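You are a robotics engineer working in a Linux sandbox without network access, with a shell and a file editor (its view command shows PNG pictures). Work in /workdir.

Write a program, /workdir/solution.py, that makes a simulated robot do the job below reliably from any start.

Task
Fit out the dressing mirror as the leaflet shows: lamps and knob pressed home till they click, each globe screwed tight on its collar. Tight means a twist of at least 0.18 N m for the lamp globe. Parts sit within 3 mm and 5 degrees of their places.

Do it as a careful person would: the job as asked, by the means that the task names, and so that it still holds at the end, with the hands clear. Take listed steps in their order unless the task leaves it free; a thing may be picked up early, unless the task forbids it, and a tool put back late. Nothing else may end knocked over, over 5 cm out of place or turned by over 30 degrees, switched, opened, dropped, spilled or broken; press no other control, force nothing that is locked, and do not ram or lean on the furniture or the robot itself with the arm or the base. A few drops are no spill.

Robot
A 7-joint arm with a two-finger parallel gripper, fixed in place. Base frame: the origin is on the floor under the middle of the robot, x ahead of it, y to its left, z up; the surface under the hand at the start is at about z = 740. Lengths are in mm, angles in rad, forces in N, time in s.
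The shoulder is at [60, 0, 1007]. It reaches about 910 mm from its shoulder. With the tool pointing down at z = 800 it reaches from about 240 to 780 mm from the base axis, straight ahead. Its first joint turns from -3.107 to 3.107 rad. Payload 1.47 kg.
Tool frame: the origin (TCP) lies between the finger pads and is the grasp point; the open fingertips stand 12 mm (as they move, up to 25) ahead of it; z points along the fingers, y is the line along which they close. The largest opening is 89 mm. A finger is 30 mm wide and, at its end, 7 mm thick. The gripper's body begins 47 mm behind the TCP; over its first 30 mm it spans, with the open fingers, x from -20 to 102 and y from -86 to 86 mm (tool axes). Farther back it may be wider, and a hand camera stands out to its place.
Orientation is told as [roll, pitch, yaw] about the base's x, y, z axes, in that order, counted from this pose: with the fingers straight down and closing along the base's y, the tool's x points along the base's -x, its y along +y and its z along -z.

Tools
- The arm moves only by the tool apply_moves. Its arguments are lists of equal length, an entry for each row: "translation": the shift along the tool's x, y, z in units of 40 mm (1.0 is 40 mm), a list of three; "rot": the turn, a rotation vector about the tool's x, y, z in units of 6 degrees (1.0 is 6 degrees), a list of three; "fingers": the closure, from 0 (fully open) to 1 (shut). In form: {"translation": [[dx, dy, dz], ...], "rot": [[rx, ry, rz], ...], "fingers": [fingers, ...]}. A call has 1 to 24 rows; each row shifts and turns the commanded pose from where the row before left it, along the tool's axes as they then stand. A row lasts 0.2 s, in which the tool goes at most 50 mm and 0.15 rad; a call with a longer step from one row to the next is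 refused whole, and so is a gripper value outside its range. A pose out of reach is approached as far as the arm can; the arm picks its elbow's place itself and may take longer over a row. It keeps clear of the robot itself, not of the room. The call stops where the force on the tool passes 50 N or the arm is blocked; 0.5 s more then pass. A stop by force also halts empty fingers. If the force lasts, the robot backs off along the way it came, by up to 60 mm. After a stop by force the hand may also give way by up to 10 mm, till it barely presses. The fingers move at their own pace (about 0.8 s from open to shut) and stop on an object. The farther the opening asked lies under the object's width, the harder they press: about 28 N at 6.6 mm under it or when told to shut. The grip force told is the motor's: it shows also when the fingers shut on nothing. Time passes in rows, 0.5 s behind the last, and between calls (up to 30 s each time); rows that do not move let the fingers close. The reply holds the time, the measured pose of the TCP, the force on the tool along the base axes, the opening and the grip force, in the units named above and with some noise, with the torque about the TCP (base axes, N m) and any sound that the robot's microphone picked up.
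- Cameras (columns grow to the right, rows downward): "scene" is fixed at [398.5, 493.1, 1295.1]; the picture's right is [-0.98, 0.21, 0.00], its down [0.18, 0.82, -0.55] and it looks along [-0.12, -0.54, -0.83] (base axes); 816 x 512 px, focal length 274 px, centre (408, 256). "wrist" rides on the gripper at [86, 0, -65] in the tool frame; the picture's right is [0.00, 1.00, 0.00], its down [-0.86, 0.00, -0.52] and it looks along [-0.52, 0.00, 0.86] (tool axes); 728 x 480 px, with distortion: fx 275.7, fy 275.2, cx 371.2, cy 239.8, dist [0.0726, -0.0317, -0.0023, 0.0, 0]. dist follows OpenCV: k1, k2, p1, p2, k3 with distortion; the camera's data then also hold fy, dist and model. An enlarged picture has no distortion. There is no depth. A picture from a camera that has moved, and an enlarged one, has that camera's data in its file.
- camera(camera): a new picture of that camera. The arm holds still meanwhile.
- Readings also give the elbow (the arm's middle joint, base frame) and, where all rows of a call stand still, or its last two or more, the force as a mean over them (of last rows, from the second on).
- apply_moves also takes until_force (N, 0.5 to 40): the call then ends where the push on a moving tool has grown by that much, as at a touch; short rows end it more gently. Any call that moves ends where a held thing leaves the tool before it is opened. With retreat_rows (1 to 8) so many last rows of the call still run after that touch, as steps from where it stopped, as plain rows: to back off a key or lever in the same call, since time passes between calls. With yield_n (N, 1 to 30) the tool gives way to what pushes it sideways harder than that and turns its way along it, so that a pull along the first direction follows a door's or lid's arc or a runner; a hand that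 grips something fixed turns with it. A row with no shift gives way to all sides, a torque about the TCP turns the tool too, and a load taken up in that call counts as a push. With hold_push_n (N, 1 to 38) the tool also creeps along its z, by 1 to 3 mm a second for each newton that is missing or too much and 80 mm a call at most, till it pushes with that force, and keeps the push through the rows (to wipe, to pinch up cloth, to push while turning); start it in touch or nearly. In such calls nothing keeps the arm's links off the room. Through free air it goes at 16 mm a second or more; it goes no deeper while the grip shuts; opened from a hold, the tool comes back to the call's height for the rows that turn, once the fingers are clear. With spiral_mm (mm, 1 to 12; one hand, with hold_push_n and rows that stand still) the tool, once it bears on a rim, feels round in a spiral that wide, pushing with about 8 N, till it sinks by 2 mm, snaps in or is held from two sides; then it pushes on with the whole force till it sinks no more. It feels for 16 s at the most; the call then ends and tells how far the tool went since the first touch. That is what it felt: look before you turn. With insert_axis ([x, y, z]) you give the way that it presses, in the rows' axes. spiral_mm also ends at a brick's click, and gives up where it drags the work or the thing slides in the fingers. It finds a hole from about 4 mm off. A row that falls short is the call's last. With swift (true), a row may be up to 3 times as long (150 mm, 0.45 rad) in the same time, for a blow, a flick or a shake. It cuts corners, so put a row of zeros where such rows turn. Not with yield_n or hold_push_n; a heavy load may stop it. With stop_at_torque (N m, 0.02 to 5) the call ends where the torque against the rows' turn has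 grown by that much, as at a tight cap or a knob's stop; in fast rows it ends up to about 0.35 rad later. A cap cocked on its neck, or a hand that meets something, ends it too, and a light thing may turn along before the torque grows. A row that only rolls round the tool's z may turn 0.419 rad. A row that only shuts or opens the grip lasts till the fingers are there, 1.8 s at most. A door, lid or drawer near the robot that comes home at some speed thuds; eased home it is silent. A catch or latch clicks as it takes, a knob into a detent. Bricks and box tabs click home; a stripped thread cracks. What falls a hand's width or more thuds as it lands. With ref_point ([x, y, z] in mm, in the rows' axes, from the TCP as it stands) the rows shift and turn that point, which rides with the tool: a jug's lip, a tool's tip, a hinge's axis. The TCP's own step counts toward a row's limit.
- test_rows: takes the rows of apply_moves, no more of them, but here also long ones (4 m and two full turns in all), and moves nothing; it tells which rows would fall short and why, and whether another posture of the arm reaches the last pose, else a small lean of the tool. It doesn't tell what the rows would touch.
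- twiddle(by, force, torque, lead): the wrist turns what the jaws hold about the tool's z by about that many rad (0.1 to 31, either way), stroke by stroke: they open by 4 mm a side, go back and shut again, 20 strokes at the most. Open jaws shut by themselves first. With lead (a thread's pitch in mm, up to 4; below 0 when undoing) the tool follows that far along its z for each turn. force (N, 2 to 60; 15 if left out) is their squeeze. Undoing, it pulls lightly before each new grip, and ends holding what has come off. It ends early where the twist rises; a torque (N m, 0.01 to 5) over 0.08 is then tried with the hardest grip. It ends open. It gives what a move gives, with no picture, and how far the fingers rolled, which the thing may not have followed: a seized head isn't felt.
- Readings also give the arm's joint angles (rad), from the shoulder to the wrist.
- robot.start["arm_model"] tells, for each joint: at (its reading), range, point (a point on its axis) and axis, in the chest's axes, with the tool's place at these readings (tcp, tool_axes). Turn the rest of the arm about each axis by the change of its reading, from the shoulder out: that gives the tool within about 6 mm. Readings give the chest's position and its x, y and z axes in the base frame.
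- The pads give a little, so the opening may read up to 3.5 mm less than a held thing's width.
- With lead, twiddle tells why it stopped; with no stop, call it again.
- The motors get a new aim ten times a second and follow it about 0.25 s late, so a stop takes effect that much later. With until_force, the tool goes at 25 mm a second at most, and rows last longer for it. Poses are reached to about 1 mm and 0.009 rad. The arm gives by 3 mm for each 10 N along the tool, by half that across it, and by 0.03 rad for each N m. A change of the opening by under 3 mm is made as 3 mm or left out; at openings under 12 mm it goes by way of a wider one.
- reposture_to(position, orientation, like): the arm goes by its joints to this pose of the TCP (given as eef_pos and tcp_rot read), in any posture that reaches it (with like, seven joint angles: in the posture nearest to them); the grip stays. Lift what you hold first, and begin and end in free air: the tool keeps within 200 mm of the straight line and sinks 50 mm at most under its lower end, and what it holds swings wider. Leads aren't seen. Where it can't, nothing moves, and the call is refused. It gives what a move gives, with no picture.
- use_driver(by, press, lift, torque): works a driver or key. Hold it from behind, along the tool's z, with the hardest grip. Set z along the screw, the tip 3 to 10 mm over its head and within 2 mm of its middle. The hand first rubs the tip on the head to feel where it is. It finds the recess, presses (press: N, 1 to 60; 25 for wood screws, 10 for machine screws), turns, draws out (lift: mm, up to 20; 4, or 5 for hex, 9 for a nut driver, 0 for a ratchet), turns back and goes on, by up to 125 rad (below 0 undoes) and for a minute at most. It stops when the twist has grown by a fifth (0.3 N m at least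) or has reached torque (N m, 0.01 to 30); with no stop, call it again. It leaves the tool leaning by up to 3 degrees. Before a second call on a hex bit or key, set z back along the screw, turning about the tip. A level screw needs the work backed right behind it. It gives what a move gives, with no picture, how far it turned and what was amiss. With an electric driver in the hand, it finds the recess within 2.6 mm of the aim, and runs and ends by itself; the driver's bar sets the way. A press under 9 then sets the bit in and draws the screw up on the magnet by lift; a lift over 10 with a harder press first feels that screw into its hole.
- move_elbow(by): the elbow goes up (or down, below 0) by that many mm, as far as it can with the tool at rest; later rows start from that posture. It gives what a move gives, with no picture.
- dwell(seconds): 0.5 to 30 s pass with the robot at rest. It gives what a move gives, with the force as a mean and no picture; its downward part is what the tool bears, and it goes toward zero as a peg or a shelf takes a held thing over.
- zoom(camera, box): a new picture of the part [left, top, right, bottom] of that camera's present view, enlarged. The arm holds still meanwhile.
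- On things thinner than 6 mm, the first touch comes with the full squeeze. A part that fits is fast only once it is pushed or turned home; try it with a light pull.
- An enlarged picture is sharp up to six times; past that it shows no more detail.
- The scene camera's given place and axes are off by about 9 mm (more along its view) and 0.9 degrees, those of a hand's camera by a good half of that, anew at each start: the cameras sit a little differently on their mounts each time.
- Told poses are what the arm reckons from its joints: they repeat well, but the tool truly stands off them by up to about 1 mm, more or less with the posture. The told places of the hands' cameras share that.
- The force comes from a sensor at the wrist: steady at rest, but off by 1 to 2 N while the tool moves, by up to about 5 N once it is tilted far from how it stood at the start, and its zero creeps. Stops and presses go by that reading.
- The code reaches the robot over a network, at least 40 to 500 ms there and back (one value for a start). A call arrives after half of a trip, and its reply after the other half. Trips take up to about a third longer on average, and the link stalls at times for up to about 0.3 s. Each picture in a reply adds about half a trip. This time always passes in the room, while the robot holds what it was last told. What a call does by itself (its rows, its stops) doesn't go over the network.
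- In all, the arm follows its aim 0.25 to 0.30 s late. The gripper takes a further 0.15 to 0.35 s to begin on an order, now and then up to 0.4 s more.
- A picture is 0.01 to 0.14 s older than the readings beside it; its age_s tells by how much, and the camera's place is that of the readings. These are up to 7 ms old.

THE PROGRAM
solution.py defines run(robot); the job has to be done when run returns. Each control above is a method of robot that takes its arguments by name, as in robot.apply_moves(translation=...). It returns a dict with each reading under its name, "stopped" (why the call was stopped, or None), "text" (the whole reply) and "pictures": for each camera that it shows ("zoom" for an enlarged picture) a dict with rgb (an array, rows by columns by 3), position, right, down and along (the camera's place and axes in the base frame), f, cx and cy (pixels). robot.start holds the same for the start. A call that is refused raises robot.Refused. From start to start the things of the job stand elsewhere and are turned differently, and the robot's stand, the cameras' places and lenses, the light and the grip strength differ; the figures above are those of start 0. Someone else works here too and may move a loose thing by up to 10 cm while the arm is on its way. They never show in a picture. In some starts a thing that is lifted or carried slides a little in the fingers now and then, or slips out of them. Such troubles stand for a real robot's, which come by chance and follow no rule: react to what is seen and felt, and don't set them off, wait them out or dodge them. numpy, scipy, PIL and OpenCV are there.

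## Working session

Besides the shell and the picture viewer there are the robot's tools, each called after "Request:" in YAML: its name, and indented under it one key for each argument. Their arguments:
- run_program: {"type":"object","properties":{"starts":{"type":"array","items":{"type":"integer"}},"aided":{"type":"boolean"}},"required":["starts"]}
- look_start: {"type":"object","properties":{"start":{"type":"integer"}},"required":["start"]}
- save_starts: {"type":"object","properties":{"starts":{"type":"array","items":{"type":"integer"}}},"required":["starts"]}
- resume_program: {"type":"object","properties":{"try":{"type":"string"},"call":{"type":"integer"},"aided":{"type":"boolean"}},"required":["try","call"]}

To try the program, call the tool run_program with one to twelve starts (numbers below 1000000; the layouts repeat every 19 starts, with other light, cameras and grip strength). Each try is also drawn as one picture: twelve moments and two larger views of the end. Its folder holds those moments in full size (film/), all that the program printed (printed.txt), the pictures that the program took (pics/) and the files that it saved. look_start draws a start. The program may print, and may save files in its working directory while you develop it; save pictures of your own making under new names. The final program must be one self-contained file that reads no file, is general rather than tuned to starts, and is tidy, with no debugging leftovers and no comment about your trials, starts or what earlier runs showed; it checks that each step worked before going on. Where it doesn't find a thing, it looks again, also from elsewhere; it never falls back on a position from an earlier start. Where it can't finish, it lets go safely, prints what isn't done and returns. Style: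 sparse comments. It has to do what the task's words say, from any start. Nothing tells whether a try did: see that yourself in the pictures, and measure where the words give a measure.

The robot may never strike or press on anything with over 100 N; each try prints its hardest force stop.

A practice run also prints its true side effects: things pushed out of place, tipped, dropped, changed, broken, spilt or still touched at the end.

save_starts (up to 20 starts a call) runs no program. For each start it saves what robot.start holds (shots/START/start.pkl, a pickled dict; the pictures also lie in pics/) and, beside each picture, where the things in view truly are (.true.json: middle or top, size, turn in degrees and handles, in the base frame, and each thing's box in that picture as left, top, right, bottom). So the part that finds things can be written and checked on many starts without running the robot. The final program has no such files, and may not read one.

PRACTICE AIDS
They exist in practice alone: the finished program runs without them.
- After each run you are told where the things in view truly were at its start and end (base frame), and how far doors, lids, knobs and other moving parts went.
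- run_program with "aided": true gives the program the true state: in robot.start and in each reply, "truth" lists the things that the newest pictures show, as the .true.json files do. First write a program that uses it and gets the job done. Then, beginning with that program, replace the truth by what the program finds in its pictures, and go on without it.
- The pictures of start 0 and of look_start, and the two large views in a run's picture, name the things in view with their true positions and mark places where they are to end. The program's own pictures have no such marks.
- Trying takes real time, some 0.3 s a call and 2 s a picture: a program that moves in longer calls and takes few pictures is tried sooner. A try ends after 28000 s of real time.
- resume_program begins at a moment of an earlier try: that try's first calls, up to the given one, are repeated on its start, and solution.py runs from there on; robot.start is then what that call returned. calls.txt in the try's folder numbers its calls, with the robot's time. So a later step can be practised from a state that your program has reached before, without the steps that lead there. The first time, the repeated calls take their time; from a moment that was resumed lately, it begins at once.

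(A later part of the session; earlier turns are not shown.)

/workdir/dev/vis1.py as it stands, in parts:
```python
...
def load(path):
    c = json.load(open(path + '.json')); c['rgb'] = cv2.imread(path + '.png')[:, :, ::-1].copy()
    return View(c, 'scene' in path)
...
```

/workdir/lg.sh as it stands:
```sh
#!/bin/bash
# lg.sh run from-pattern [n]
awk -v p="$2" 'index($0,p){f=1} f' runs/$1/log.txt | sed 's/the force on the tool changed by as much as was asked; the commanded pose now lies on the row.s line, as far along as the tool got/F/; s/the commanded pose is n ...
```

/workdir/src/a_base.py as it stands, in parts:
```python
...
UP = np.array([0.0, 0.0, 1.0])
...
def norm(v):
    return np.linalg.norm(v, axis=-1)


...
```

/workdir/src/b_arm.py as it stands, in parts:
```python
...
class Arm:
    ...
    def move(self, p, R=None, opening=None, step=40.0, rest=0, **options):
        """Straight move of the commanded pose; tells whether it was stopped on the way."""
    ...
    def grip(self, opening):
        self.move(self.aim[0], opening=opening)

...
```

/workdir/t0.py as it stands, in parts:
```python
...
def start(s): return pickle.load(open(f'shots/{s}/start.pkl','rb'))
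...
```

```bash
cd /workdir; for r in 029_start1 029_start4 029_start6 029_start3 026_start0 026_start5; do echo == $r; grep -n -E "press|TROUBLE" runs/$r/log.txt | head -16 | sed 's/the force on the tool changed by as much as was asked; the commanded pose now lies on the row.s line, as far along as the tool got/F/' | cut -c1-200; done
```

```text
== 029_start1
60: 399 #45 press touch [0.3 0.1 1.2] stopped in row 11: F
61: 402 #45 press 32 [-0.5  0.1  0.1] [-0.20 -0.80 1.30] stopped in row 13: F snap
76: 488 #53 press touch [-0.2  0.  -0. ] stopped in row 12: F
80: 503 #56 TROUBLE the warm is not home
86: 547 #60 TROUBLE the hand did not get where it was sent
91: 558 #61 TROUBLE the warm slipped from the fingers
101: 614 #68 TROUBLE the frame has moved
112: 678 #74 TROUBLE the hand did not get where it was sent
114: 683 #74 TROUBLE the arm was stopped on its way
116: 684 #74 TROUBLE the warm slipped from the fingers
127: 740 #81 TROUBLE the frame has moved
140: 793 #86 TROUBLE the warm does not go onto its seat
162: 908 #98 TROUBLE the warm does not go onto its seat
179: 986 #107 TROUBLE the warm does not go onto its seat
201:1101 #119 TROUBLE the warm does not go onto its seat
== 029_start4
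60: 331 #45 press touch [0.7 0.3 1. ] stopped in row 12: F
61: 334 #45 press 32 [-0.  -0.6 -0.2] [-0.70 -0.70 1.70] stopped in row 13: F snap
71: 374 #50 press touch [0.2 0.7 1.1] stopped in row 13: F
72: 377 #50 press 32 [ 0.8  0.4 -0.2] [0.00 -0.70 2.10] stopped in row 13: F snap
83: 430 #56 TROUBLE the fingers missed the warm
94: 468 #60 press touch [0.6 0.1 0.9] stopped in row 13: F
95: 472 #60 press 32 [-0.2 -0.6 -0.2] [-0.10 -0.70 0.90] stopped in row 16: F snap
110: 546 #68 press touch [ 0.7 -0.1  1. ] stopped in row 13: F
111: 550 #68 press 32 [ 0.5 -0.7 -0. ] [-1.00 -2.00 3.00] stopped in row 16: F snap
115: 565 #71 TROUBLE the warm is not home
124: 756 #103 TROUBLE the hand did not get where it was sent
129: 767 #104 TROUBLE the warm slipped from the fingers
== 029_start6
66: 402 #48 press touch [ 0.4 -0.2  1.9] stopped in row 11: F
67: 405 #48 press 32 [-0.2 -0.1  0.5] [-0.50 -0.50 1.40] stopped in row 13: F snap
82: 479 #56 press touch [-0.1  0.5  1.9] stopped in row 12: F
83: 483 #56 press 32 [-0.1 -0.2  0.6] [-0.20 -0.50 1.30] stopped in row 13: F snap
87: 496 #59 TROUBLE the warm does not show under the hand
101: 569 #66 press touch [0.5 0.3 2. ] stopped in row 13: F
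102: 573 #66 press 32 [ 0.1 -1.4  0.6] [-0.90 -0.50 1.70] stopped in row 16: F snap
106: 587 #69 TROUBLE the warm is not home
112: 633 #73 TROUBLE the hand did not get where it was sent
== 029_start3
65: 350 #48 press touch [0.3 0.6 2.2] stopped in row 12: F
66: 355 #48 press 32 [-1.2 -0.   1.1] [-2.00 0.10 3.00] stopped in row 17: F snap
70: 366 #51 TROUBLE the warm does not show under the hand
84: 438 #58 press touch [0.4 0.3 2. ] stopped in row 11: F
85: 441 #58 press 32 [0.5 0.2 0.8] [-0.80 0.00 1.40] stopped in row 12: F snap
100: 510 #66 press touch [0.6 0.2 1.9] stopped in row 12: F
101: 515 #66 press 32 [-1.5 -0.5  0.9] [-1.50 -0.50 2.70] stopped in row 17: F snap
108: 538 #70 TROUBLE there is no free spot within reach
122: 593 #77 press touch [ 0.6 -0.   0.6] stopped in row 12: F
137: 665 #85 press touch [0.6 0.2 2.2] stopped in row 12: F
138: 670 #85 press 32 [-0.6 -0.3  1.1] [-1.00 -0.10 1.90] stopped in row 17: F snap
154: 742 #93 press touch [0.8 0.2 2. ] stopped in row 11: F
155: 745 #93 press 32 [-0.1 -0.   0.8] [-1.20 -0.70 1.60] stopped in row 12: F snap
226:1486 #125 press touch [0.6 0.6 1.1] stopped in row 12: F
227:1490 #125 press 32 [-1.   0.4 -0.1] [-1.10 -1.10 1.60] stopped in row 13: F snap
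== 026_start0
65: 378 #48 press touch [-0.1  0.1  0.8] stopped in row 11: F
66: 381 #48 press 32 [-0.4 -0.2  0. ] [-1.10 0.50 1.80] stopped in row 11: F snap
75: 430 #54 TROUBLE the warm does not show under the hand
78: 435 #55 TROUBLE the warm is not where it was
89: 494 #61 press touch [ 0.2 -0.   0.9] stopped in row 12: F
90: 497 #61 press 32 [-0.6 -0.  -0.3] [-0.40 0.20 1.10] stopped in row 14: F snap
105: 577 #69 press touch [-0.2  0.1  0.9] stopped in row 13: F
106: 581 #69 press 32 [ 0.  -0.2 -0.3] [-0.40 0.30 0.30] stopped in row 15: F snap
123: 645 #76 TROUBLE the arm finds no way there
129: 655 #76 TROUBLE the arm finds no way there
140: 709 #81 press touch [0.5 0.5 1.1] stopped in row 13: F
141: 713 #81 press 32 [-0.7 -0.4 -0.3] [-1.50 -0.20 3.10] stopped in row 17: F snap
156: 783 #89 press touch [ 0.5 -0.1  1.2] stopped in row 12: F
157: 787 #89 press 32 [-0.8 -0.1 -0.1] [-1.20 0.20 1.60] stopped in row 14: F snap
177: 884 #99 press touch [0.3 0.1 0.8] stopped in row 13: F
178: 888 #99 press 32 [-0.7 -0.2 -0.2] [-1.60 -0.30 1.80] stopped in row 16: F snap
== 026_start5
60: 305 #43 TROUBLE the arm finds no way there
66: 312 #43 TROUBLE the arm finds no way there
77: 358 #48 press touch [0.1 0.2 1.5] stopped in row 11: F
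78: 360 #48 press 32 [ 0.5 -0.2  0.3] [-0.70 -0.90 1.40] stopped in row 8: F snap
95: 434 #56 press touch [0.3 0.1 1.5] stopped in row 11: F
96: 437 #56 press 32 [-0.6  0.1  0.4] [-1.40 -1.30 1.80] stopped in row 12: F snap
113: 507 #64 press touch [0.4 0.2 1.5] stopped in row 13: F
114: 511 #64 press 32 [-0.8 -0.1  0.4] [-0.30 -0.60 1.60] stopped in row 15: F snap
126: 564 #71 press touch [0.5 0.3 1.5] stopped in row 13: F
127: 568 #71 press 32 [-1.  -0.4  0.4] [-0.30 -0.50 0.70] stopped in row 17: F snap
137: 614 #76 press touch [ 0.3 -0.2  1.6] stopped in row 11: F
138: 617 #76 press 32 [-0.5 -0.1  0.3] [-2.30 0.20 2.20] stopped in row 13: F snap
148: 658 #81 press touch [0.6 0.1 1.4] stopped in row 12: F
149: 661 #81 press 32 [-0.2  0.1  0.4] [0.20 -0.20 -0.40] stopped in row 14: F snap
236:1513 #122 press touch [-0.   0.1  0.7] stopped in row 12: F
237:1516 #122 press 32 [-0.3 -0.1 -0.6] [-0.60 0.00 -1.00] stopped in row 10: F snap
```

```bash
cd /workdir; ./sm.sh 029_start1 029_start3 | cut -c1-260 | head -60
```

```text
##### 029_start1

78s #17 collar0: g(t19 c2 p-19) s.51 ins15/15 i0.98@-2
145s #21 collar1: g(t0 c3 p-0) s.60 ins19/18 i1.01@-2
189s #25 collar2: g(t0 c2 p0) s.60 ins18/18 i0.96@-3
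230s #29 collar3: g(t0 c2 p0) s.59 ins19/18 i1.07@-1
271s #33 collar4: g(t1 c2 p0) s.49 ins18/18 i1.04@-1
310s #37 collar5: g(t1 c2 p1) s.59 ins18/18 i1.20@0
349s #41 warm0: g(t90 c10 p-25) s.61 ins8/8 i1.70@0 P32 i1.68@0
404s #46 warm1: g(t90 c15 p25) lay g(t90 c5 p-25) s.60 ins7/7 i1.69@0 i0.30@1 i0.64@7 i0.33@-2 !!#56 the warm is not home!! g(t1 c1 p1) !!#60 the hand did not get where it was sent!! s.02 s.04 !!#61 the warm slipped from the fingers!! g(t2 c1 p2) s.04 s.05 fra
1101 #119 end real 1583 lay
##### 029_start3

55s #17 collar0: g(t14 c0 p-2) s.55 ins9/10 i1.10@0
118s #21 collar1: g(t0 c2 p-0) s.57 ins19/18* i1.16@0
152s #25 collar2: g(t0 c2 p0) s.49 ins18/18 i0.97@0
190s #29 collar3: g(t1 c3 p-0) s.56 ins18/18 i1.17@-1
223s #33 collar4: g(t0 c2 p0) s.52 ins17/18 i1.03@0
255s #37 collar5: g(t0 c2 p0) s.62 ins18/18 i0.92@-1
285s #41 warm0: g(t90 c17 p-25) lay g(t90 c5 p-25) s.62 ins6/7 i1.58@2 P32 i1.75@1
356s #49 warm1: !!#51 the warm does not show under the hand!! g(t91 c16 p50) lay g(t90 c4 p-25) s.65 ins6/7 i1.75@0 P32 i1.75@0
443s #59 warm2: g(t90 c21 p38) lay* g(t90 c4 p-25) s.64 ins7/7 i1.57@1 P32 i1.01@-2
516s #67 warm3: g(t90 c17 p0) !!#70 there is no free spot within reach!! lay g(t90 c5 p-25) s.61 ins6/7 i1.69@2 i1.75@0
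594s #78 daylight4: g(t90 c13 p0) lay g(t90 c5 p-25) s.61 ins7/7 i1.71@2 P32 i1.73@0
671s #86 daylight5: g(t90 c15 p-25) REF lay g(t90 c5 p-25) s.66 ins6/7 i1.49@2 P32 i1.80@0
746s #94 globe0: g(t1 c0 p0) s.60 ins4/10* tw18.88 i0.86@-1
854s #98 globe1: g(t1 c0 p0) s.59 ins4/10* tw18.5 tw0.349 i0.98@0
972s #102 globe2: g(t1 c0 p0) s.60 ins4/10* tw19.02 i0.81@0
1081s #106 globe3: g(t1 c0 p0) s.64 ins4/10* tw18.81 i0.92@0
1190s #110 globe4: g(t1 c0 p0) s.56 ins3/10* tw17.97 tw0.698 i0.88@0
1315s #114 globe5: g(t78 c13 p-25) lay g(t2 c0 p0) s.63 ins4/10* tw18.97 i0.80@0
1454s #121 knob6: g(t0 c2 p0) s.43 ins11/11 i1.03@0 P32 i1.16@-1
1491 #126 end real 1814
```

```bash
cd /workdir; sed -n 62,86p runs/029_start1/log.txt | cut -c1-230; ls runs/029_start1; head -5 runs/029_start1/calls.txt; awk '$0 ~ / (47[0-9]|48[0-9]|49[0-9])\.[0-9]/' runs/029_start1/calls.txt | cut -c1-200
```

```text
 404 #46 inspect warm 1.68 0 (np.float64(0.0), np.float64(0.0))
 404 #46 ===== warm 1 real 607
 414 #48 hover warm[721.8 352.2 748.7] t90 1.34 1.42 (array([-0.2, -0.8,  0.7]), 90)
 414 #48 grasp warm [721.8 352.2 748.7] 89.66 cost 14.51 pitch 25.00 15.99 25.99 [-6.5  0.  21. ]
 422 #48 shut 16.10 [-0.10 0.50 -0.10]
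 431 #49 held [-1.8 -0.1  0.8] 114.75 115.22 0.37 [1.44 1.44 0.67 0.97]
 437 #49 lay False [-0.2  0.5 -1. ] warm[493.9 330.5 755.4] t90 25.00
 449 #51 hover warm[495.5 331.7 755.5] t90 1.58 1.89 (array([-0.5, -1.3, -0.5]), 90)
 449 #51 grasp warm [495.5 331.7 755.5] 90.33 cost 5.45 pitch -25.00 15.99 25.99 [-2.1  0.  26.3]
 457 #51 shut 15.70 [-0.30 0.30 -0.20]
 465 #52 held [-0.7  0.1  0.4] 65.35 64.82 -0.35 [1.46 1.46 1.13 0.82]
 465 #52 seat [0.1 0.7 0. ] 0.60
 473 #52 insert warm 1 room 7.13 depth 7.01 off [-0.1  0.1] [-2.40 1.10 -0.90] False 
 476 #53 inspect warm 1.69 0 (np.float64(0.0), np.float64(0.0))
 488 #53 press touch [-0.2  0.  -0. ] stopped in row 12: the force on the tool changed by as much as was asked; the commanded pose now lies on the row's line, as far along as the tool got
 489 #54 inspect warm 0.30 1 (np.float64(-0.7), np.float64(0.7))
 494 #55 inspect warm 0.64 7 (np.float64(0.7), np.float64(0.7))
 503 #56 inspect warm 0.33 -2 (np.float64(0.0), np.float64(0.0))
 503 #56 TROUBLE the warm is not home
 503 #56   at [457.3 269.8 852.9] 50.40 None 
 512 #58 stock + warm(505,172,792 t1 1.64) globe(655,184,791 t101 0.89) -
 537 #60 hover warm[505.8 172.5 792.5] t1 1.73 1.56 (array([-0.2, -0.5, -0.5]), 0)
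 537 #60 grasp warm [505.8 172.5 792.5] 0.61 cost 1.30 pitch 0.61 15.99 25.99 [ 1.   0.  21.1]
 545 #60 shut 15.70 [0.20 -1.20 0.10]
 547 #60 TROUBLE the hand did not get where it was sent
c
calls.txt
film
film.png
log.txt
pics
printed.txt
s
solution.py
v
1 0.3 s camera
2 3.0 s reposture_to
3 4.5 s reposture_to
4 6.1 s reposture_to
5 7.7 s reposture_to
198 470.3 s apply_moves
199 473.1 s apply_moves
200 474.8 s apply_moves
201 476.2 s apply_moves
202 476.7 s zoom
203 478.8 s apply_moves
204 481.5 s reposture_to
205 484.1 s reposture_to
206 487.6 s apply_moves
207 489.3 s apply_moves
208 489.8 s zoom
209 494.1 s reposture_to
210 494.5 s zoom
211 498.8 s reposture_to
```

```bash
cd /workdir; cat crops.py; python3 - <<'E'
import pickle, cv2, numpy as np
ims=[]
for n in (53,54):
    d=pickle.load(open(f'runs/029_start1/v/{n:03d}.pkl','rb'))
    ims.append(d['rgb'])
    print(n,d['tp'],[ (t['name'],t['centre'],t.get('turn'),t.get('tilt')) for t in d['truth']])
cv2.imwrite('my/o.png',np.hstack(ims)[:,:,::-1])
E
```

```text
import sys, glob, cv2, numpy as np
d, pat = sys.argv[1], sys.argv[2] if len(sys.argv) > 2 else ''
lo, hi = (int(sys.argv[3]), int(sys.argv[4])) if len(sys.argv) > 4 else (0, 999)
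F = [f for f in sorted(glob.glob(f'runs/{d}/c/*{pat}*.png')) if lo <= int(f.split('/')[-1][:3]) <= hi][:40]
I = [cv2.imread(f) for f in F]; n = min(8, len(I))
while len(I) % n: I.append(I[0] * 0)
cv2.imwrite('my/o.png', np.vstack([np.hstack(I[i:i + n]) for i in range(0, len(I), n)]))
53 [504.5        191.6        864.57170632] [('mirror frame', [598.0, 63.0, 763.0], None, 0), ('lamp collar', [584.0, 178.0, 772.0], None, 0), ('lamp collar', [663.0, 188.0, 772.0], None, 0), ('lamp collar', [691.0, -40.0, 772.0], None, 0), ('lamp collar', [533.0, -60.0, 772.0], None, 0), ('lamp collar', [504.0, 168.0, 772.0], None, 0), ('lamp collar', [612.0, -50.0, 772.0], None, 0), ('warm lamp capsule', [505.0, 168.0, 794.0], None, 0), ('lamp globe', [433.0, -159.0, 773.0], None, 0), ('daylight lamp capsule', [666.0, 411.0, 756.0], None, 89), ('lamp globe', [445.0, -237.0, 773.0], None, 0), ('warm lamp capsule', [685.0, 355.0, 748.0], None, 90), ('lamp globe', [552.0, -208.0, 773.0], None, 0), ('warm lamp capsule', [597.0, 336.0, 756.0], None, 90), ('lamp globe', [557.0, -425.0, 764.0], None, 159), ('daylight lamp capsule', [667.0, 468.0, 748.0], None, 90)]
54 [504.5        167.9        880.27170632] [('mirror frame', [597.0, 67.0, 763.0], None, 0), ('lamp collar', [586.0, 182.0, 772.0], None, 0), ('lamp collar', [664.0, 190.0, 772.0], None, 0), ('lamp collar', [689.0, -39.0, 772.0], None, 0), ('lamp collar', [530.0, -56.0, 772.0], None, 0), ('lamp collar', [505.0, 173.0, 772.0], None, 0), ('lamp collar', [610.0, -47.0, 772.0], None, 0), ('warm lamp capsule', [506.0, 173.0, 793.0], None, 0), ('lamp globe', [433.0, -159.0, 773.0], None, 0), ('daylight lamp capsule', [666.0, 411.0, 756.0], None, 89), ('lamp globe', [445.0, -237.0, 773.0], None, 0), ('warm lamp capsule', [685.0, 355.0, 748.0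], None, 90), ('lamp globe', [552.0, -208.0, 773.0], None, 0), ('warm lamp capsule', [597.0, 336.0, 756.0], None, 90), ('lamp globe', [557.0, -425.0, 764.0], None, 159), ('daylight lamp capsule', [667.0, 468.0, 748.0], None, 90)]
```

View /workdir/my/o.png

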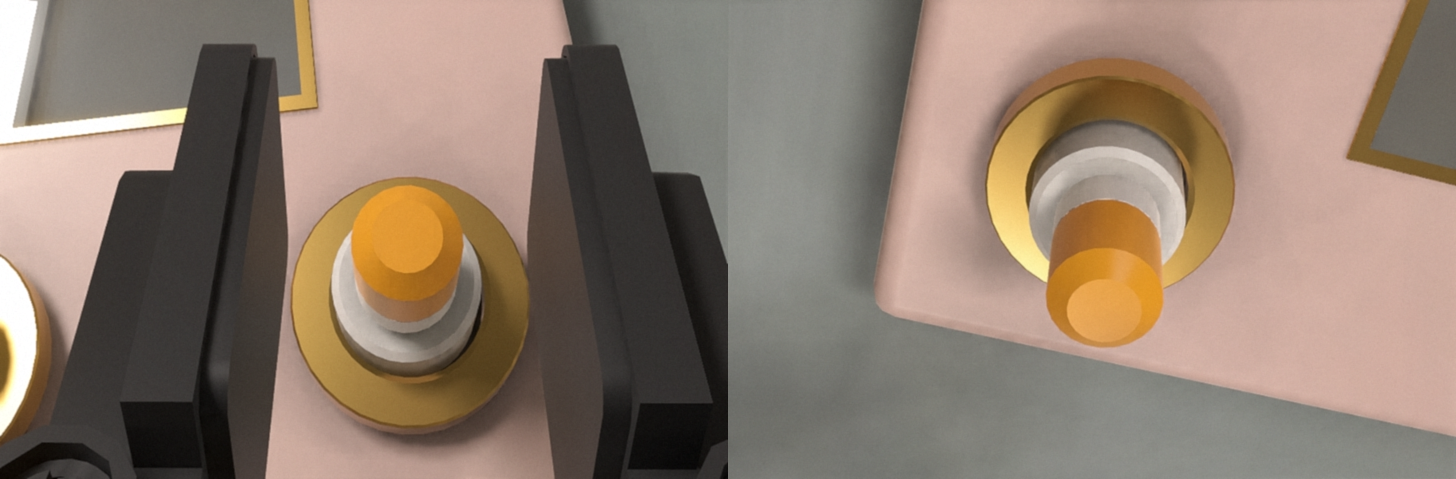

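```bash
cd /workdir; python3 - <<'E'
import pickle, cv2, numpy as np, glob
for r in ('029_start1','029_start4','029_start6','029_start3','026_start0','026_start5'):
    last=None
    for f in sorted(glob.glob(f'runs/{r}/v/*.pkl'))[:130]:
        d=pickle.load(open(f,'rb'))
        fr=[np.array(t['centre']) for t in d['truth'] if 'frame' in t['name']]
        if not fr: continue
        if last is not None and np.linalg.norm(fr[0]-last)>1.2:
            print(r,f[-7:],'shift',fr[0]-last,'tcp',d['tp'].round(),'y axis',d['tR'][:,1].round(2), 'w',d['width'])
            if np.linalg.norm(fr[0]-last)>8: break
        last=fr[0]
E
```

```text
029_start1 054.pkl shift [-1.  4.  0.] tcp [504. 168. 880.] y axis [ 0.35 -0.94 -0.  ] w 50.4
029_start1 061.pkl shift [-5.  5. 25.] tcp [505. 167. 868.] y axis [0.87 0.5  0.  ] w 16.1
029_start4 061.pkl shift [2. 1. 0.] tcp [528. 390. 880.] y axis [ 0.64 -0.77  0.  ] w 50.0
029_start4 069.pkl shift [2. 4. 0.] tcp [374. 559. 879.] y axis [-0.87  0.48  0.  ] w 50.4
029_start4 104.pkl shift [-28.  11.  24.] tcp [373. 564. 871.] y axis [-1. -0.  0.] w 16.0
029_start6 067.pkl shift [3. 2. 0.] tcp [583. 370. 880.] y axis [ 0.57 -0.82 -0.  ] w 50.1
029_start6 074.pkl shift [ 4. -3. 29.] tcp [583. 370. 867.] y axis [ 0. -1.  0.] w 15.7
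```

```bash
cd /workdir; cat runs/030_start6/printed.txt | cut -c1-200 | head -70; tail -60 solution.py
```

```text
2 step 640 [ 0.1  0.9  0.7  1.4 -0.6  1.1 -2.8]
  aim [-1.3  0.  -4. ] p [ 0.1 -0.1  0.1] F [ 0.5 -0.2  5.2] [0. 0. 0.] None
  aim [-2.6  0.  -8. ] p [0.  0.  0.1] F [-0.5 -1.2 10.6] [0. 0. 0.] None
  aim [ -4.   0. -12.] p [0.  0.  0.1] F [-0.  -1.4 15.3] [0. 0. 0.] None
  aim [ -5.3   0.  -16. ] p [-0.1 -0.   0.1] F [-0.2 -1.5 20.2] [0. 0. 0.] None
  aim [ -6.6   0.  -20. ] p [-0.2  0.   0.2] F [-2.  -2.5 25.9] [0. 0. 0.] None
0 step 485 [-0.4  0.5  1.   2.1 -0.7  0.8 -2.7]
  aim [-1.3 -0.  -4. ] p [-0.   0.1  0. ] F [-0.8  0.   8. ] [0. 0. 0.] None
  aim [-2.6 -0.  -8. ] p [-0.1  0.1  0. ] F [-2.  -0.3 15.9] [0. 0. 0.] None
  aim [ -4.  -0. -12.] p [-0.   0.1  0. ] F [-4.2 -1.7 24.4] [0. 0. 0.] None
  aim [ -5.3  -0.  -16. ] p [-0.1  0.1  0. ] F [-5.3 -1.8 32.4] [0. 0. 0.] None
  aim [ -6.6  -0.  -20. ] p [-0.2  0.1  0.1] F [-5.8 -2.  38.3] [0. 0. 0.] None
2 hold 640 [ 0.1  0.9  0.7  1.4 -0.6  1.1 -2.8]
  aim [0. 0. 0.] p [ 0.5  0.2 -0.1] F [-10.9  -1.1  19.7] [-8.8 -0.7 17.3] None
  aim [0. 0. 0.] p [ 0.7  0.3 -0.2] F [-15.3  -2.1  34.5] [-16.   -2.2  33.2] None
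0 hold 485 [-0.5  0.5  1.   2.1 -0.7  0.8 -2.7]
  aim [0. 0. 0.] p [0.1 0.1 0. ] F [-9.1 -1.6 20.8] [-8.3 -1.8 18.8] None
  aim [0. 0. 0.] p [0.1 0.1 0. ] F [-17.7  -4.5  35.7] [-15.5  -3.4  34.3] None
3 yield 633 [ 0.5  0.9  0.7  1.4 -0.6  1.1 -2.8]
  aim [0. 0. 0.] p [0.4 0.1 0. ] F [-2.2 -0.6 19.7] [-3.7 -0.8 16.4] None
  aim [0. 0. 0.] p [0.5 0.1 0. ] F [-0.9 -1.2 35.1] [-2.4 -0.9 32.3] None
1 yield 476 [-0.   0.5  1.1  2.2 -0.7  0.8 -2.7]
  aim [0. 0. 0.] p [0.1 0.1 0. ] F [-2.8  0.2 22.5] [-3.5 -0.6 18.1] None
  aim [0. 0. 0.] p [0.1 0.1 0. ] F [-3.4 -0.8 37.3] [-2.5 -0.5 33.7] None
3 step 633 [ 0.9  0.7  0.   1.5 -0.   1.   1.6]
  aim [-1.3  0.  -4. ] p [ 0.1 -0.   0.1] F [-0.1 -0.6  5.2] [0. 0. 0.] None
  aim [-2.6  0.  -8. ] p [ 0.1 -0.1  0.1] F [-0.9 -1.1  9.9] [0. 0. 0.] None
  aim [ -4.   0. -12.] p [ 0.1 -0.1  0.1] F [-2.6 -0.4 15. ] [0. 0. 0.] None
  aim [ -5.3   0.  -16. ] p [-0.1 -0.1  0.1] F [-2.8 -0.9 19.7] [0. 0. 0.] None
  aim [ -6.6   0.  -20. ] p [-0.2 -0.   0.1] F [-2.2 -0.8 23. ] [0. 0. 0.] None
        border = (np.abs(x) < 120) & (np.abs(y) < 150) & ~((np.abs(x - 20) < 87) & (np.abs(y) < 77))
        rest = (np.abs(x) < 140) & (np.abs(y) < 170) & ~border
        match = cv2.filter2D(pink, -1, (border / border.sum() - rest / rest.sum()) / 2, borderType=cv2.BORDER_CONSTANT)
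        _, top, _, cell = cv2.minMaxLoc(match)
        if top > best[1]:
            best = Slab(sheet.point(cell, DECK), wrap(yaw)), top
    return best


def sight_sockets(views, frame, marks, reach):
    """For every socket that shows near its expected place: the view, its place on the frame and its pixel."""
    sightings = []
    for view in views:
        for xy, (shape, z) in zip(SEATS[:SHAFT], marks):
            p = frame.point(xy, z)
            for _, p in scan(view, shape, p, UP, reach) if shows(view, p, 20) else []:
                p, _ = fit([view], shape, p, UP, height=1e3, reaches=(1.5, 0.8, 0.5))
                if support([view], shape, p, UP) > 0.3:
                    sightings.append((view, xy, z, view.pixels(p)))
    return sightings


def adjust(frame, sightings, mount=None):
    """Fits the frame, and the camera's mount if one is given, to sightings; also gives their misses in mm."""
    def posed(x):
        if mount is not None:
            mount[:] = x[3:]
        return Slab(at_height(x, DECK), x[2] / 100)

    def misses(x):
        slab = posed(x)
        return np.array([(view.pixels(slab.point(xy, z)) - u) / view.scale(slab.point(xy, z))
                         for view, xy, z, u in sightings])

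    x = np.r_[frame.centre[:2], 100 * frame.yaw, [] if mount is None else mount]
    for scale in (3, 0.5):
        x = least_squares(lambda x: np.r_[misses(x).ravel(), 0.05 * x[3:]], x, loss="cauchy", f_scale=scale).x
    return posed(x), norm(misses(x))



def run(robot):
    np.set_printoptions(precision=1, suppress=True, linewidth=200)
    arm=Arm(robot); fr=Slab(np.array([444.13706584385085, 388.59566461293406, 768.0]),0.8273581334504229)
    arm.grip(0)
    for n,side,mode in ((2,0,'step'),(0,0,'step'),(2,0,'hold'),(0,0,'hold'),(3,0,'yield'),(1,0,'yield'),(3,1.57,'step')):
        p=fr.point(SEATS[n],RIM+tip(0)); R=hand(bearing(p)+math.pi+side)
        arm.fly(p+40*UP,R,lambda p,R:p[2]>840); arm.move(p+6*UP)
        arm.move(p-4*UP,step=1.5,until_force=4)
        B=turn(bearing(p)*UP); t=arm.p.copy()
        def show(): print('  aim',(arm.aim[0]-t)@B,'p',(arm.p-t)@B,'F',np.array(arm.last['wrist_force'])@B,np.array(arm.last.get('mean force',[0,0,0]))@B,str(arm.stopped)[:40])
        print(n,mode,round(radius(p)),arm.q)
        if mode=='step':
            for k in range(5):
                arm.move(arm.aim[0]+4*(-UP-0.33*flat(bearing(p))),step=2,until_force=40); show()
        else:
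            for f in (20,35):
                arm.move(arm.aim[0],rest=7,hold_push_n=f,**(dict(yield_n=1.5) if mode=='yield' else {})); show()
        arm.move(t,step=3,until_force=40); arm.move(t+40*UP)
```

```bash
cd /workdir; for r in 029_start3 026_start0 026_start5; do echo == $r; grep -E " seat " runs/$r/log.txt | awk '{$1="";$2="";$3=""; printf "%s;", $0}'; echo; grep twiddle runs/$r/log.txt | cut -c1-250 | head -4; done; ./lg.sh 029_start4 '===== warm 2' 24 200
```

```text
== 029_start3
   [ 0. -0.3 0. ] 0.55;   [ 0.1 -0. -0. ] 0.57;   [-0.2 -0.1 0. ] 0.49;   [ 0.2 -0. -0. ] 0.56;   [ 0.1 -0.1 0. ] 0.52;   [ 0. 0.2 -0. ] 0.62;   [ 0.2 -0.5 0. ] 0.62;   [-0. -0.3 0. ] 0.65;   [ 0.1 -0.4 0. ] 0.64;   [-0.3 -0. 0. ] 0.61;   [ 0. 0.8 -0. ] 0.61;   [ 0.2 0.2 -0. ] 0.66;   [ 0.2 0.9 -0.1] 0.60;   [ 0.2 -0.1 -0. ] 0.59;   [-0.3 0.8 -0. ] 0.60;   [-0.5 0.3 -0. ] 0.64;   [-0.8 1.4 0. ] 0.56;   [-0.3 -0. -0. ] 0.63;   [-0.2 1. -0. ] 0.43;
 852 #97 twiddle [-0.1  0.6 29.5] 68.50 {'stopped': 'the twist at the wrist rose to the torque asked for', 'fingers rolled': 18.884, 'strokes': 8} 
 947 #101 twiddle [-0.3  0.3 29.5] 69.60 {'stopped': None, 'fingers rolled': 18.5, 'strokes': 7} 
 970 #101 twiddle [ 0.3  0.2 29.8] 69.60 {'stopped': 'the twist at the wrist rose to the torque asked for', 'fingers rolled': 0.349, 'strokes': 2} 
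1079 #105 twiddle [-0.1  0.5 32.9] 69.60 {'stopped': 'the twist at the wrist rose to the torque asked for', 'fingers rolled': 19.024, 'strokes': 8} 
== 026_start0
   [ 0.1 0.1 -0. ] 0.52;   [ 0.1 -0.3 -0. ] 0.58;   [-0.4 -0. -0. ] 0.53;   [ 0.2 -0.1 -0.1] 0.59;   [-0. 0.1 -0. ] 0.61;   [ 0.5 -0.2 0. ] 0.53;   [-0.5 0.3 0. ] 0.64;   [-0. 0.6 -0. ] 0.64;   [-0.1 -0.5 -0. ] 0.63;   [-0.2 0.5 -0. ] 0.62;   [-0.3 -0.4 -0. ] 0.63;   [0. 0. 0.] 0.00;   [ 4.1 -3.3 0. ] 0.00;   [ 0.2 0.2 -0. ] 0.56;   [-0.1 -1. -0. ] 0.72;   [-1. -0.1 -0. ] 0.67;   [-0.5 -0.8 -0. ] 0.62;   [-0.7 -0.4 -0. ] 0.64;   [-0.1 -1.3 0. ] 0.61;   [ 0.5 -0.7 -0. ] 0.57;
 993 #103 twiddle [ 0.1 -0.8 31.9] 67.60 {'stopped': None, 'fingers rolled': 17.279, 'strokes': 7} 
1018 #103 twiddle [-1.1 -0.8 32.1] 67.60 {'stopped': 'the twist at the wrist rose to the torque asked for', 'fingers rolled': 1.449, 'strokes': 3} 
1134 #107 twiddle [-0.5  0.  32.3] 68.80 {'stopped': 'the twist at the wrist rose to the torque asked for', 'fingers rolled': 18.972, 'strokes': 8} 
1242 #111 twiddle [ 0.2 -0.9 33.8] 68.50 {'stopped': None, 'fingers rolled': 17.977, 'strokes': 7} 
== 026_start5
   [ 0.1 0.3 -0.1] 0.52;   [ 0. 0.2 -0. ] 0.61;   [-0.1 0.3 -0. ] 0.51;   [ 0.1 -0.2 -0. ] 0.62;   [-0. 0.5 -0. ] 0.52;   [-0.2 0.2 -0. ] 0.58;   [0.2 0.5 0. ] 0.60;   [-0. 0.6 -0. ] 0.62;   [-0.2 0.9 -0.1] 0.61;   [-0.1 0.4 -0. ] 0.64;   [-0. 0.2 -0. ] 0.55;   [0.2 0.4 0. ] 0.61;   [-0. -0. -0.] 0.63;   [-0.2 0.5 -0. ] 0.68;   [-0.6 0.3 -0. ] 0.63;   [-0.3 0.8 -0. ] 0.62;   [-0. 0.6 0. ] 0.57;   [-0. 0.3 -0. ] 0.62;   [ 1.1 0.5 -0. ] 0.55;
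 768 #85 twiddle [ 0.2  1.  31.8] 68.80 {'stopped': 'the twist at the wrist rose to the torque asked for', 'fingers rolled': 18.989, 'strokes': 8} 
 864 #89 twiddle [ 0.7  0.4 32.4] 68.80 {'stopped': None, 'fingers rolled': 18.326, 'strokes': 7} 
 888 #89 twiddle [ 1.1 -0.2 32.7] 67.60 {'stopped': 'the twist at the wrist rose to the torque asked for', 'fingers rolled': 0.524, 'strokes': 2} 
 987 #93 twiddle [ 0.9  0.1 32.7] 68.00 {'stopped': None, 'fingers rolled': 18.85, 'strokes': 7} 
 379 #51 ===== warm 2 real 437
 391 #53 hover warm[287.6 698.9 747.5] t90 1.51 1.75 (([ 0.6, -0.1, -0.5]), 90)
 391 #53 grasp warm [287.6 698.9 747.5] 89.99 cost 13.08 pitch -12.00 15.99 25.99 [ 6.  -0.  20.8]
 397 #53 shut 16.00 [-0.30 -0.70 0.00]
 408 #54 held [-0.7 -0.3  0.4] -101.91 -101.75 0.10 [1.47 1.47 0.68 1.03]
 412 #54 lay False [-0.2  0.3 -0.4] warm[143.8 540.4 755.9] t90 -12.00
 422 #56 hover warm[145.3 536.6 755.3] t90 1.48 1.76 (([ 0.3, -0.4, -0.7]), 90)
 422 #56 grasp warm [145.3 536.6 755.3] 90.33 cost 5.62 pitch -25.00 15.99 25.99 [-2.  -0.  26.5]
 429 #56 shut 0.00 [-0.30 0.80 -0.60]
 430 #56 TROUBLE the fingers missed the warm
 430 #56   at [156.5 543.2 778.7] 26.00 None 
 434 #57 gone warm [145.3 536.6 755.3] 0.03
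 434 #57 stock + warm(195,559,755 t90 1.38) -
 438 #58 hover warm[195.6 559.5 755.6] t90 1.61 1.80 (([ 0.6, -0.5, -0.4]), 90)
 438 #58 grasp warm [195.6 559.5 755.6] 90.10 cost 4.90 pitch -25.00 15.99 25.99 [-2.1 -0.  26.2]
 444 #58 shut 16.00 [-0.40 0.50 -0.60]
 450 #59 held [-0.8  0.4  0.7] 65.07 65.09 -0.05 [1.45 1.45 1.12 0.94]
 450 #59 seat [-2.4  0.1  0. ] 0.58
 456 #59 insert warm 2 room 7.17 depth 6.89 off [ 0.  -0.1] [-0.10 0.70 2.70] False 
 459 #60 inspect warm 1.69 1 (np.float64(0.0), np.float64(0.0))
 468 #60 press touch [0.6 0.1 0.9] stopped in row 13: F
 472 #60 press 32 [-0.2 -0.6 -0.2] [-0.10 -0.70 0.90] stopped in row 16: F snap
 474 #61 inspect warm 0.63 -3 (np.float64(0.0), np.float64(0.0))
 474 #61 ===== warm 3 real 521
```

```bash
cd /workdir; awk '$2>535 && $2<550' runs/029_start1/calls.txt; cat src/a_base.py src/b_arm.py > solution.py; cat >> solution.py <<'E'

def run(robot):
    np.set_printoptions(precision=1, suppress=True, linewidth=200)
    arm=Arm(robot); arm.closure=1.0
    print({k:v for k,v in robot.start.items() if k not in ('pictures','arm_model','truth')})
    t=arm.p.copy()
    for dz in (0,1,2,3,4,6,8,10,0):
        arm.move(t+dz*UP,step=3,until_force=20); print(dz,arm.p-t,arm.last['wrist_force'],arm.width,arm.stopped)
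    arm.grip(40); arm.move(t+50*UP)
E
```

```text
220 535.3 s apply_moves
221 537.4 s reposture_to
222 537.9 s zoom
223 540.1 s apply_moves
224 543.6 s apply_moves
225 545.3 s apply_moves
226 547.2 s apply_moves
```

Request:
resume_program:
  try: "029_start1"
  call: 225

```text
start 1: the program ran to its end; ended at 563 s after 11 calls; force stops 0; side effects: none; picture: runs/031_start1/film.png
truly, at the start (base frame, mm): mirror frame middle [598.0, 63.0, 763.0], turned -83.0 degrees; lamp collar middle [532.0, 434.0, 752.0], turned 128.0 degrees; lamp collar middle [515.0, 355.0, 752.0], turned -90.0 degrees; lamp collar middle [515.0, 287.0, 752.0], turned -90.0 degrees; lamp collar middle [416.0, 448.0, 750.0], turned 41.0 degrees; lamp collar middle [426.0, 378.0, 752.0], turned -54.0 degrees; lamp collar middle [447.0, 287.0, 752.0], turned -90.0 degrees; warm lamp capsule middle [722.0, 353.0, 748.0], turned 154.0 degrees; lamp globe middle [433.0, -159.0, 773.0], turned 14.0 degrees; daylight lamp capsule middle [665.0, 411.0, 756.0], turned 103.0 degrees; lamp globe middle [445.0, -237.0, 773.0], turned -170.0 degrees; warm lamp capsule middle [685.0, 355.0, 748.0], turned -59.0 degrees; lamp globe middle [552.0, -208.0, 773.0], turned -179.0 degrees; warm lamp capsule middle [597.0, 336.0, 756.0], turned 107.0 degrees; lamp globe middle [557.0, -425.0, 764.0], turned -96.0 degrees; daylight lamp capsule middle [667.0, 468.0, 748.0], turned -44.0 degrees
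truly, at the end (base frame, mm): mirror frame middle [597.0, 67.0, 763.0], turned -84.0 degrees; lamp collar middle [585.0, 181.0, 772.0], turned 52.0 degrees; lamp collar middle [664.0, 190.0, 772.0], turned -36.0 degrees; lamp collar middle [689.0, -38.0, 772.0], turned -69.0 degrees; lamp collar middle [530.0, -56.0, 772.0], turned 11.0 degrees; lamp collar middle [505.0, 172.0, 772.0], turned -24.0 degrees; lamp collar middle [610.0, -47.0, 772.0], turned -101.0 degrees; warm lamp capsule middle [505.0, 173.0, 793.0], turned 105.0 degrees; lamp globe middle [433.0, -159.0, 773.0], turned 14.0 degrees; daylight lamp capsule middle [666.0, 411.0, 756.0], turned 99.0 degrees; lamp globe middle [445.0, -237.0, 773.0], turned -170.0 degrees; warm lamp capsule middle [685.0, 355.0, 748.0], turned -59.0 degrees; lamp globe middle [552.0, -208.0, 773.0], turned -179.0 degrees; warm lamp capsule middle [597.0, 336.0, 756.0], turned 107.0 degrees; lamp globe middle [557.0, -425.0, 764.0], turned -96.0 degrees; daylight lamp capsule middle [667.0, 468.0, 748.0], turned -44.0 degrees
{'stopped': None, 'text': "clock: 545.3\neef_pos: [504.9, 173.1, 813.7]\ntcp_rot: [0.0, 0.009, 2.791]\nwrist_force: [0.2, -1.2, 0.1]\nmean force: [0.01, -1.26, 0.14]\ntorque: [0.15, 0.01, 0.0]\nwidth: 15.7\ngrasp_force: 27.7\njoint angles: [0.25, 0.255, 0.124, 2.208, -0.059, 0.675, 0.768]\nelbow: [178.9, 36.9, 1277.1]\njoints allow a turn about the tool's z of: [2.443, -4.538]\nchest position: [-0.1, -0.0, 1006.9]\nchest axes: [[1.0, 0.0, 0.0], [0.0, 1.0, 0.0], [0.0, 0.0, 1.0]]", 'clock': 545.3, 'eef_pos': [504.9, 173.1, 813.7], 'tcp_rot': [0.0, 0.009, 2.791], 'wrist_force': [0.2, -1.2, 0.1], 'mean force': [0.01, -1.26, 0.14], 'torque': [0.15, 0.01, 0.0], 'width': 15.7, 'grasp_force': 27.7, 'joint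 angles': [0.25, 0.255, 0.124, 2.208, -0.059, 0.675, 0.768], 'elbow': [178.9, 36.9, 1277.1], "joints allow a turn about the tool's z of": [2.443, -4.538], 'chest position': [-0.1, -0.0, 1006.9], 'chest axes': [[1.0, 0.0, 0.0], [0.0, 1.0, 0.0], [0.0, 0.0, 1.0]]}
0 [0. 0. 0.] [0.0, -1.2, 0.1] 15.7 None
1 [0. 0. 0.] [1.6, -0.5, -2.7] 15.7 None
2 [ 0.  -0.1  0.1] [1.6, -0.5, -5.8] 15.7 None
3 [-0.3 -0.5  0.4] [0.6, -1.6, -7.3] 15.7 None
4 [ 0.  -0.4  1.6] [0.7, -1.5, -7.7] 15.7 None
6 [ 0.1 -0.6  3.3] [1.1, -1.8, -10.6] 15.7 None
8 [ 0.4 -1.   5.4] [1.0, -1.8, -10.7] 15.7 None
10 [ 0.5 -1.4  7.3] [2.3, -3.3, -11.2] 15.7 None
0 [-0.2 -0.1  0.3] [0.5, -0.7, -9.1] 15.7 None
```

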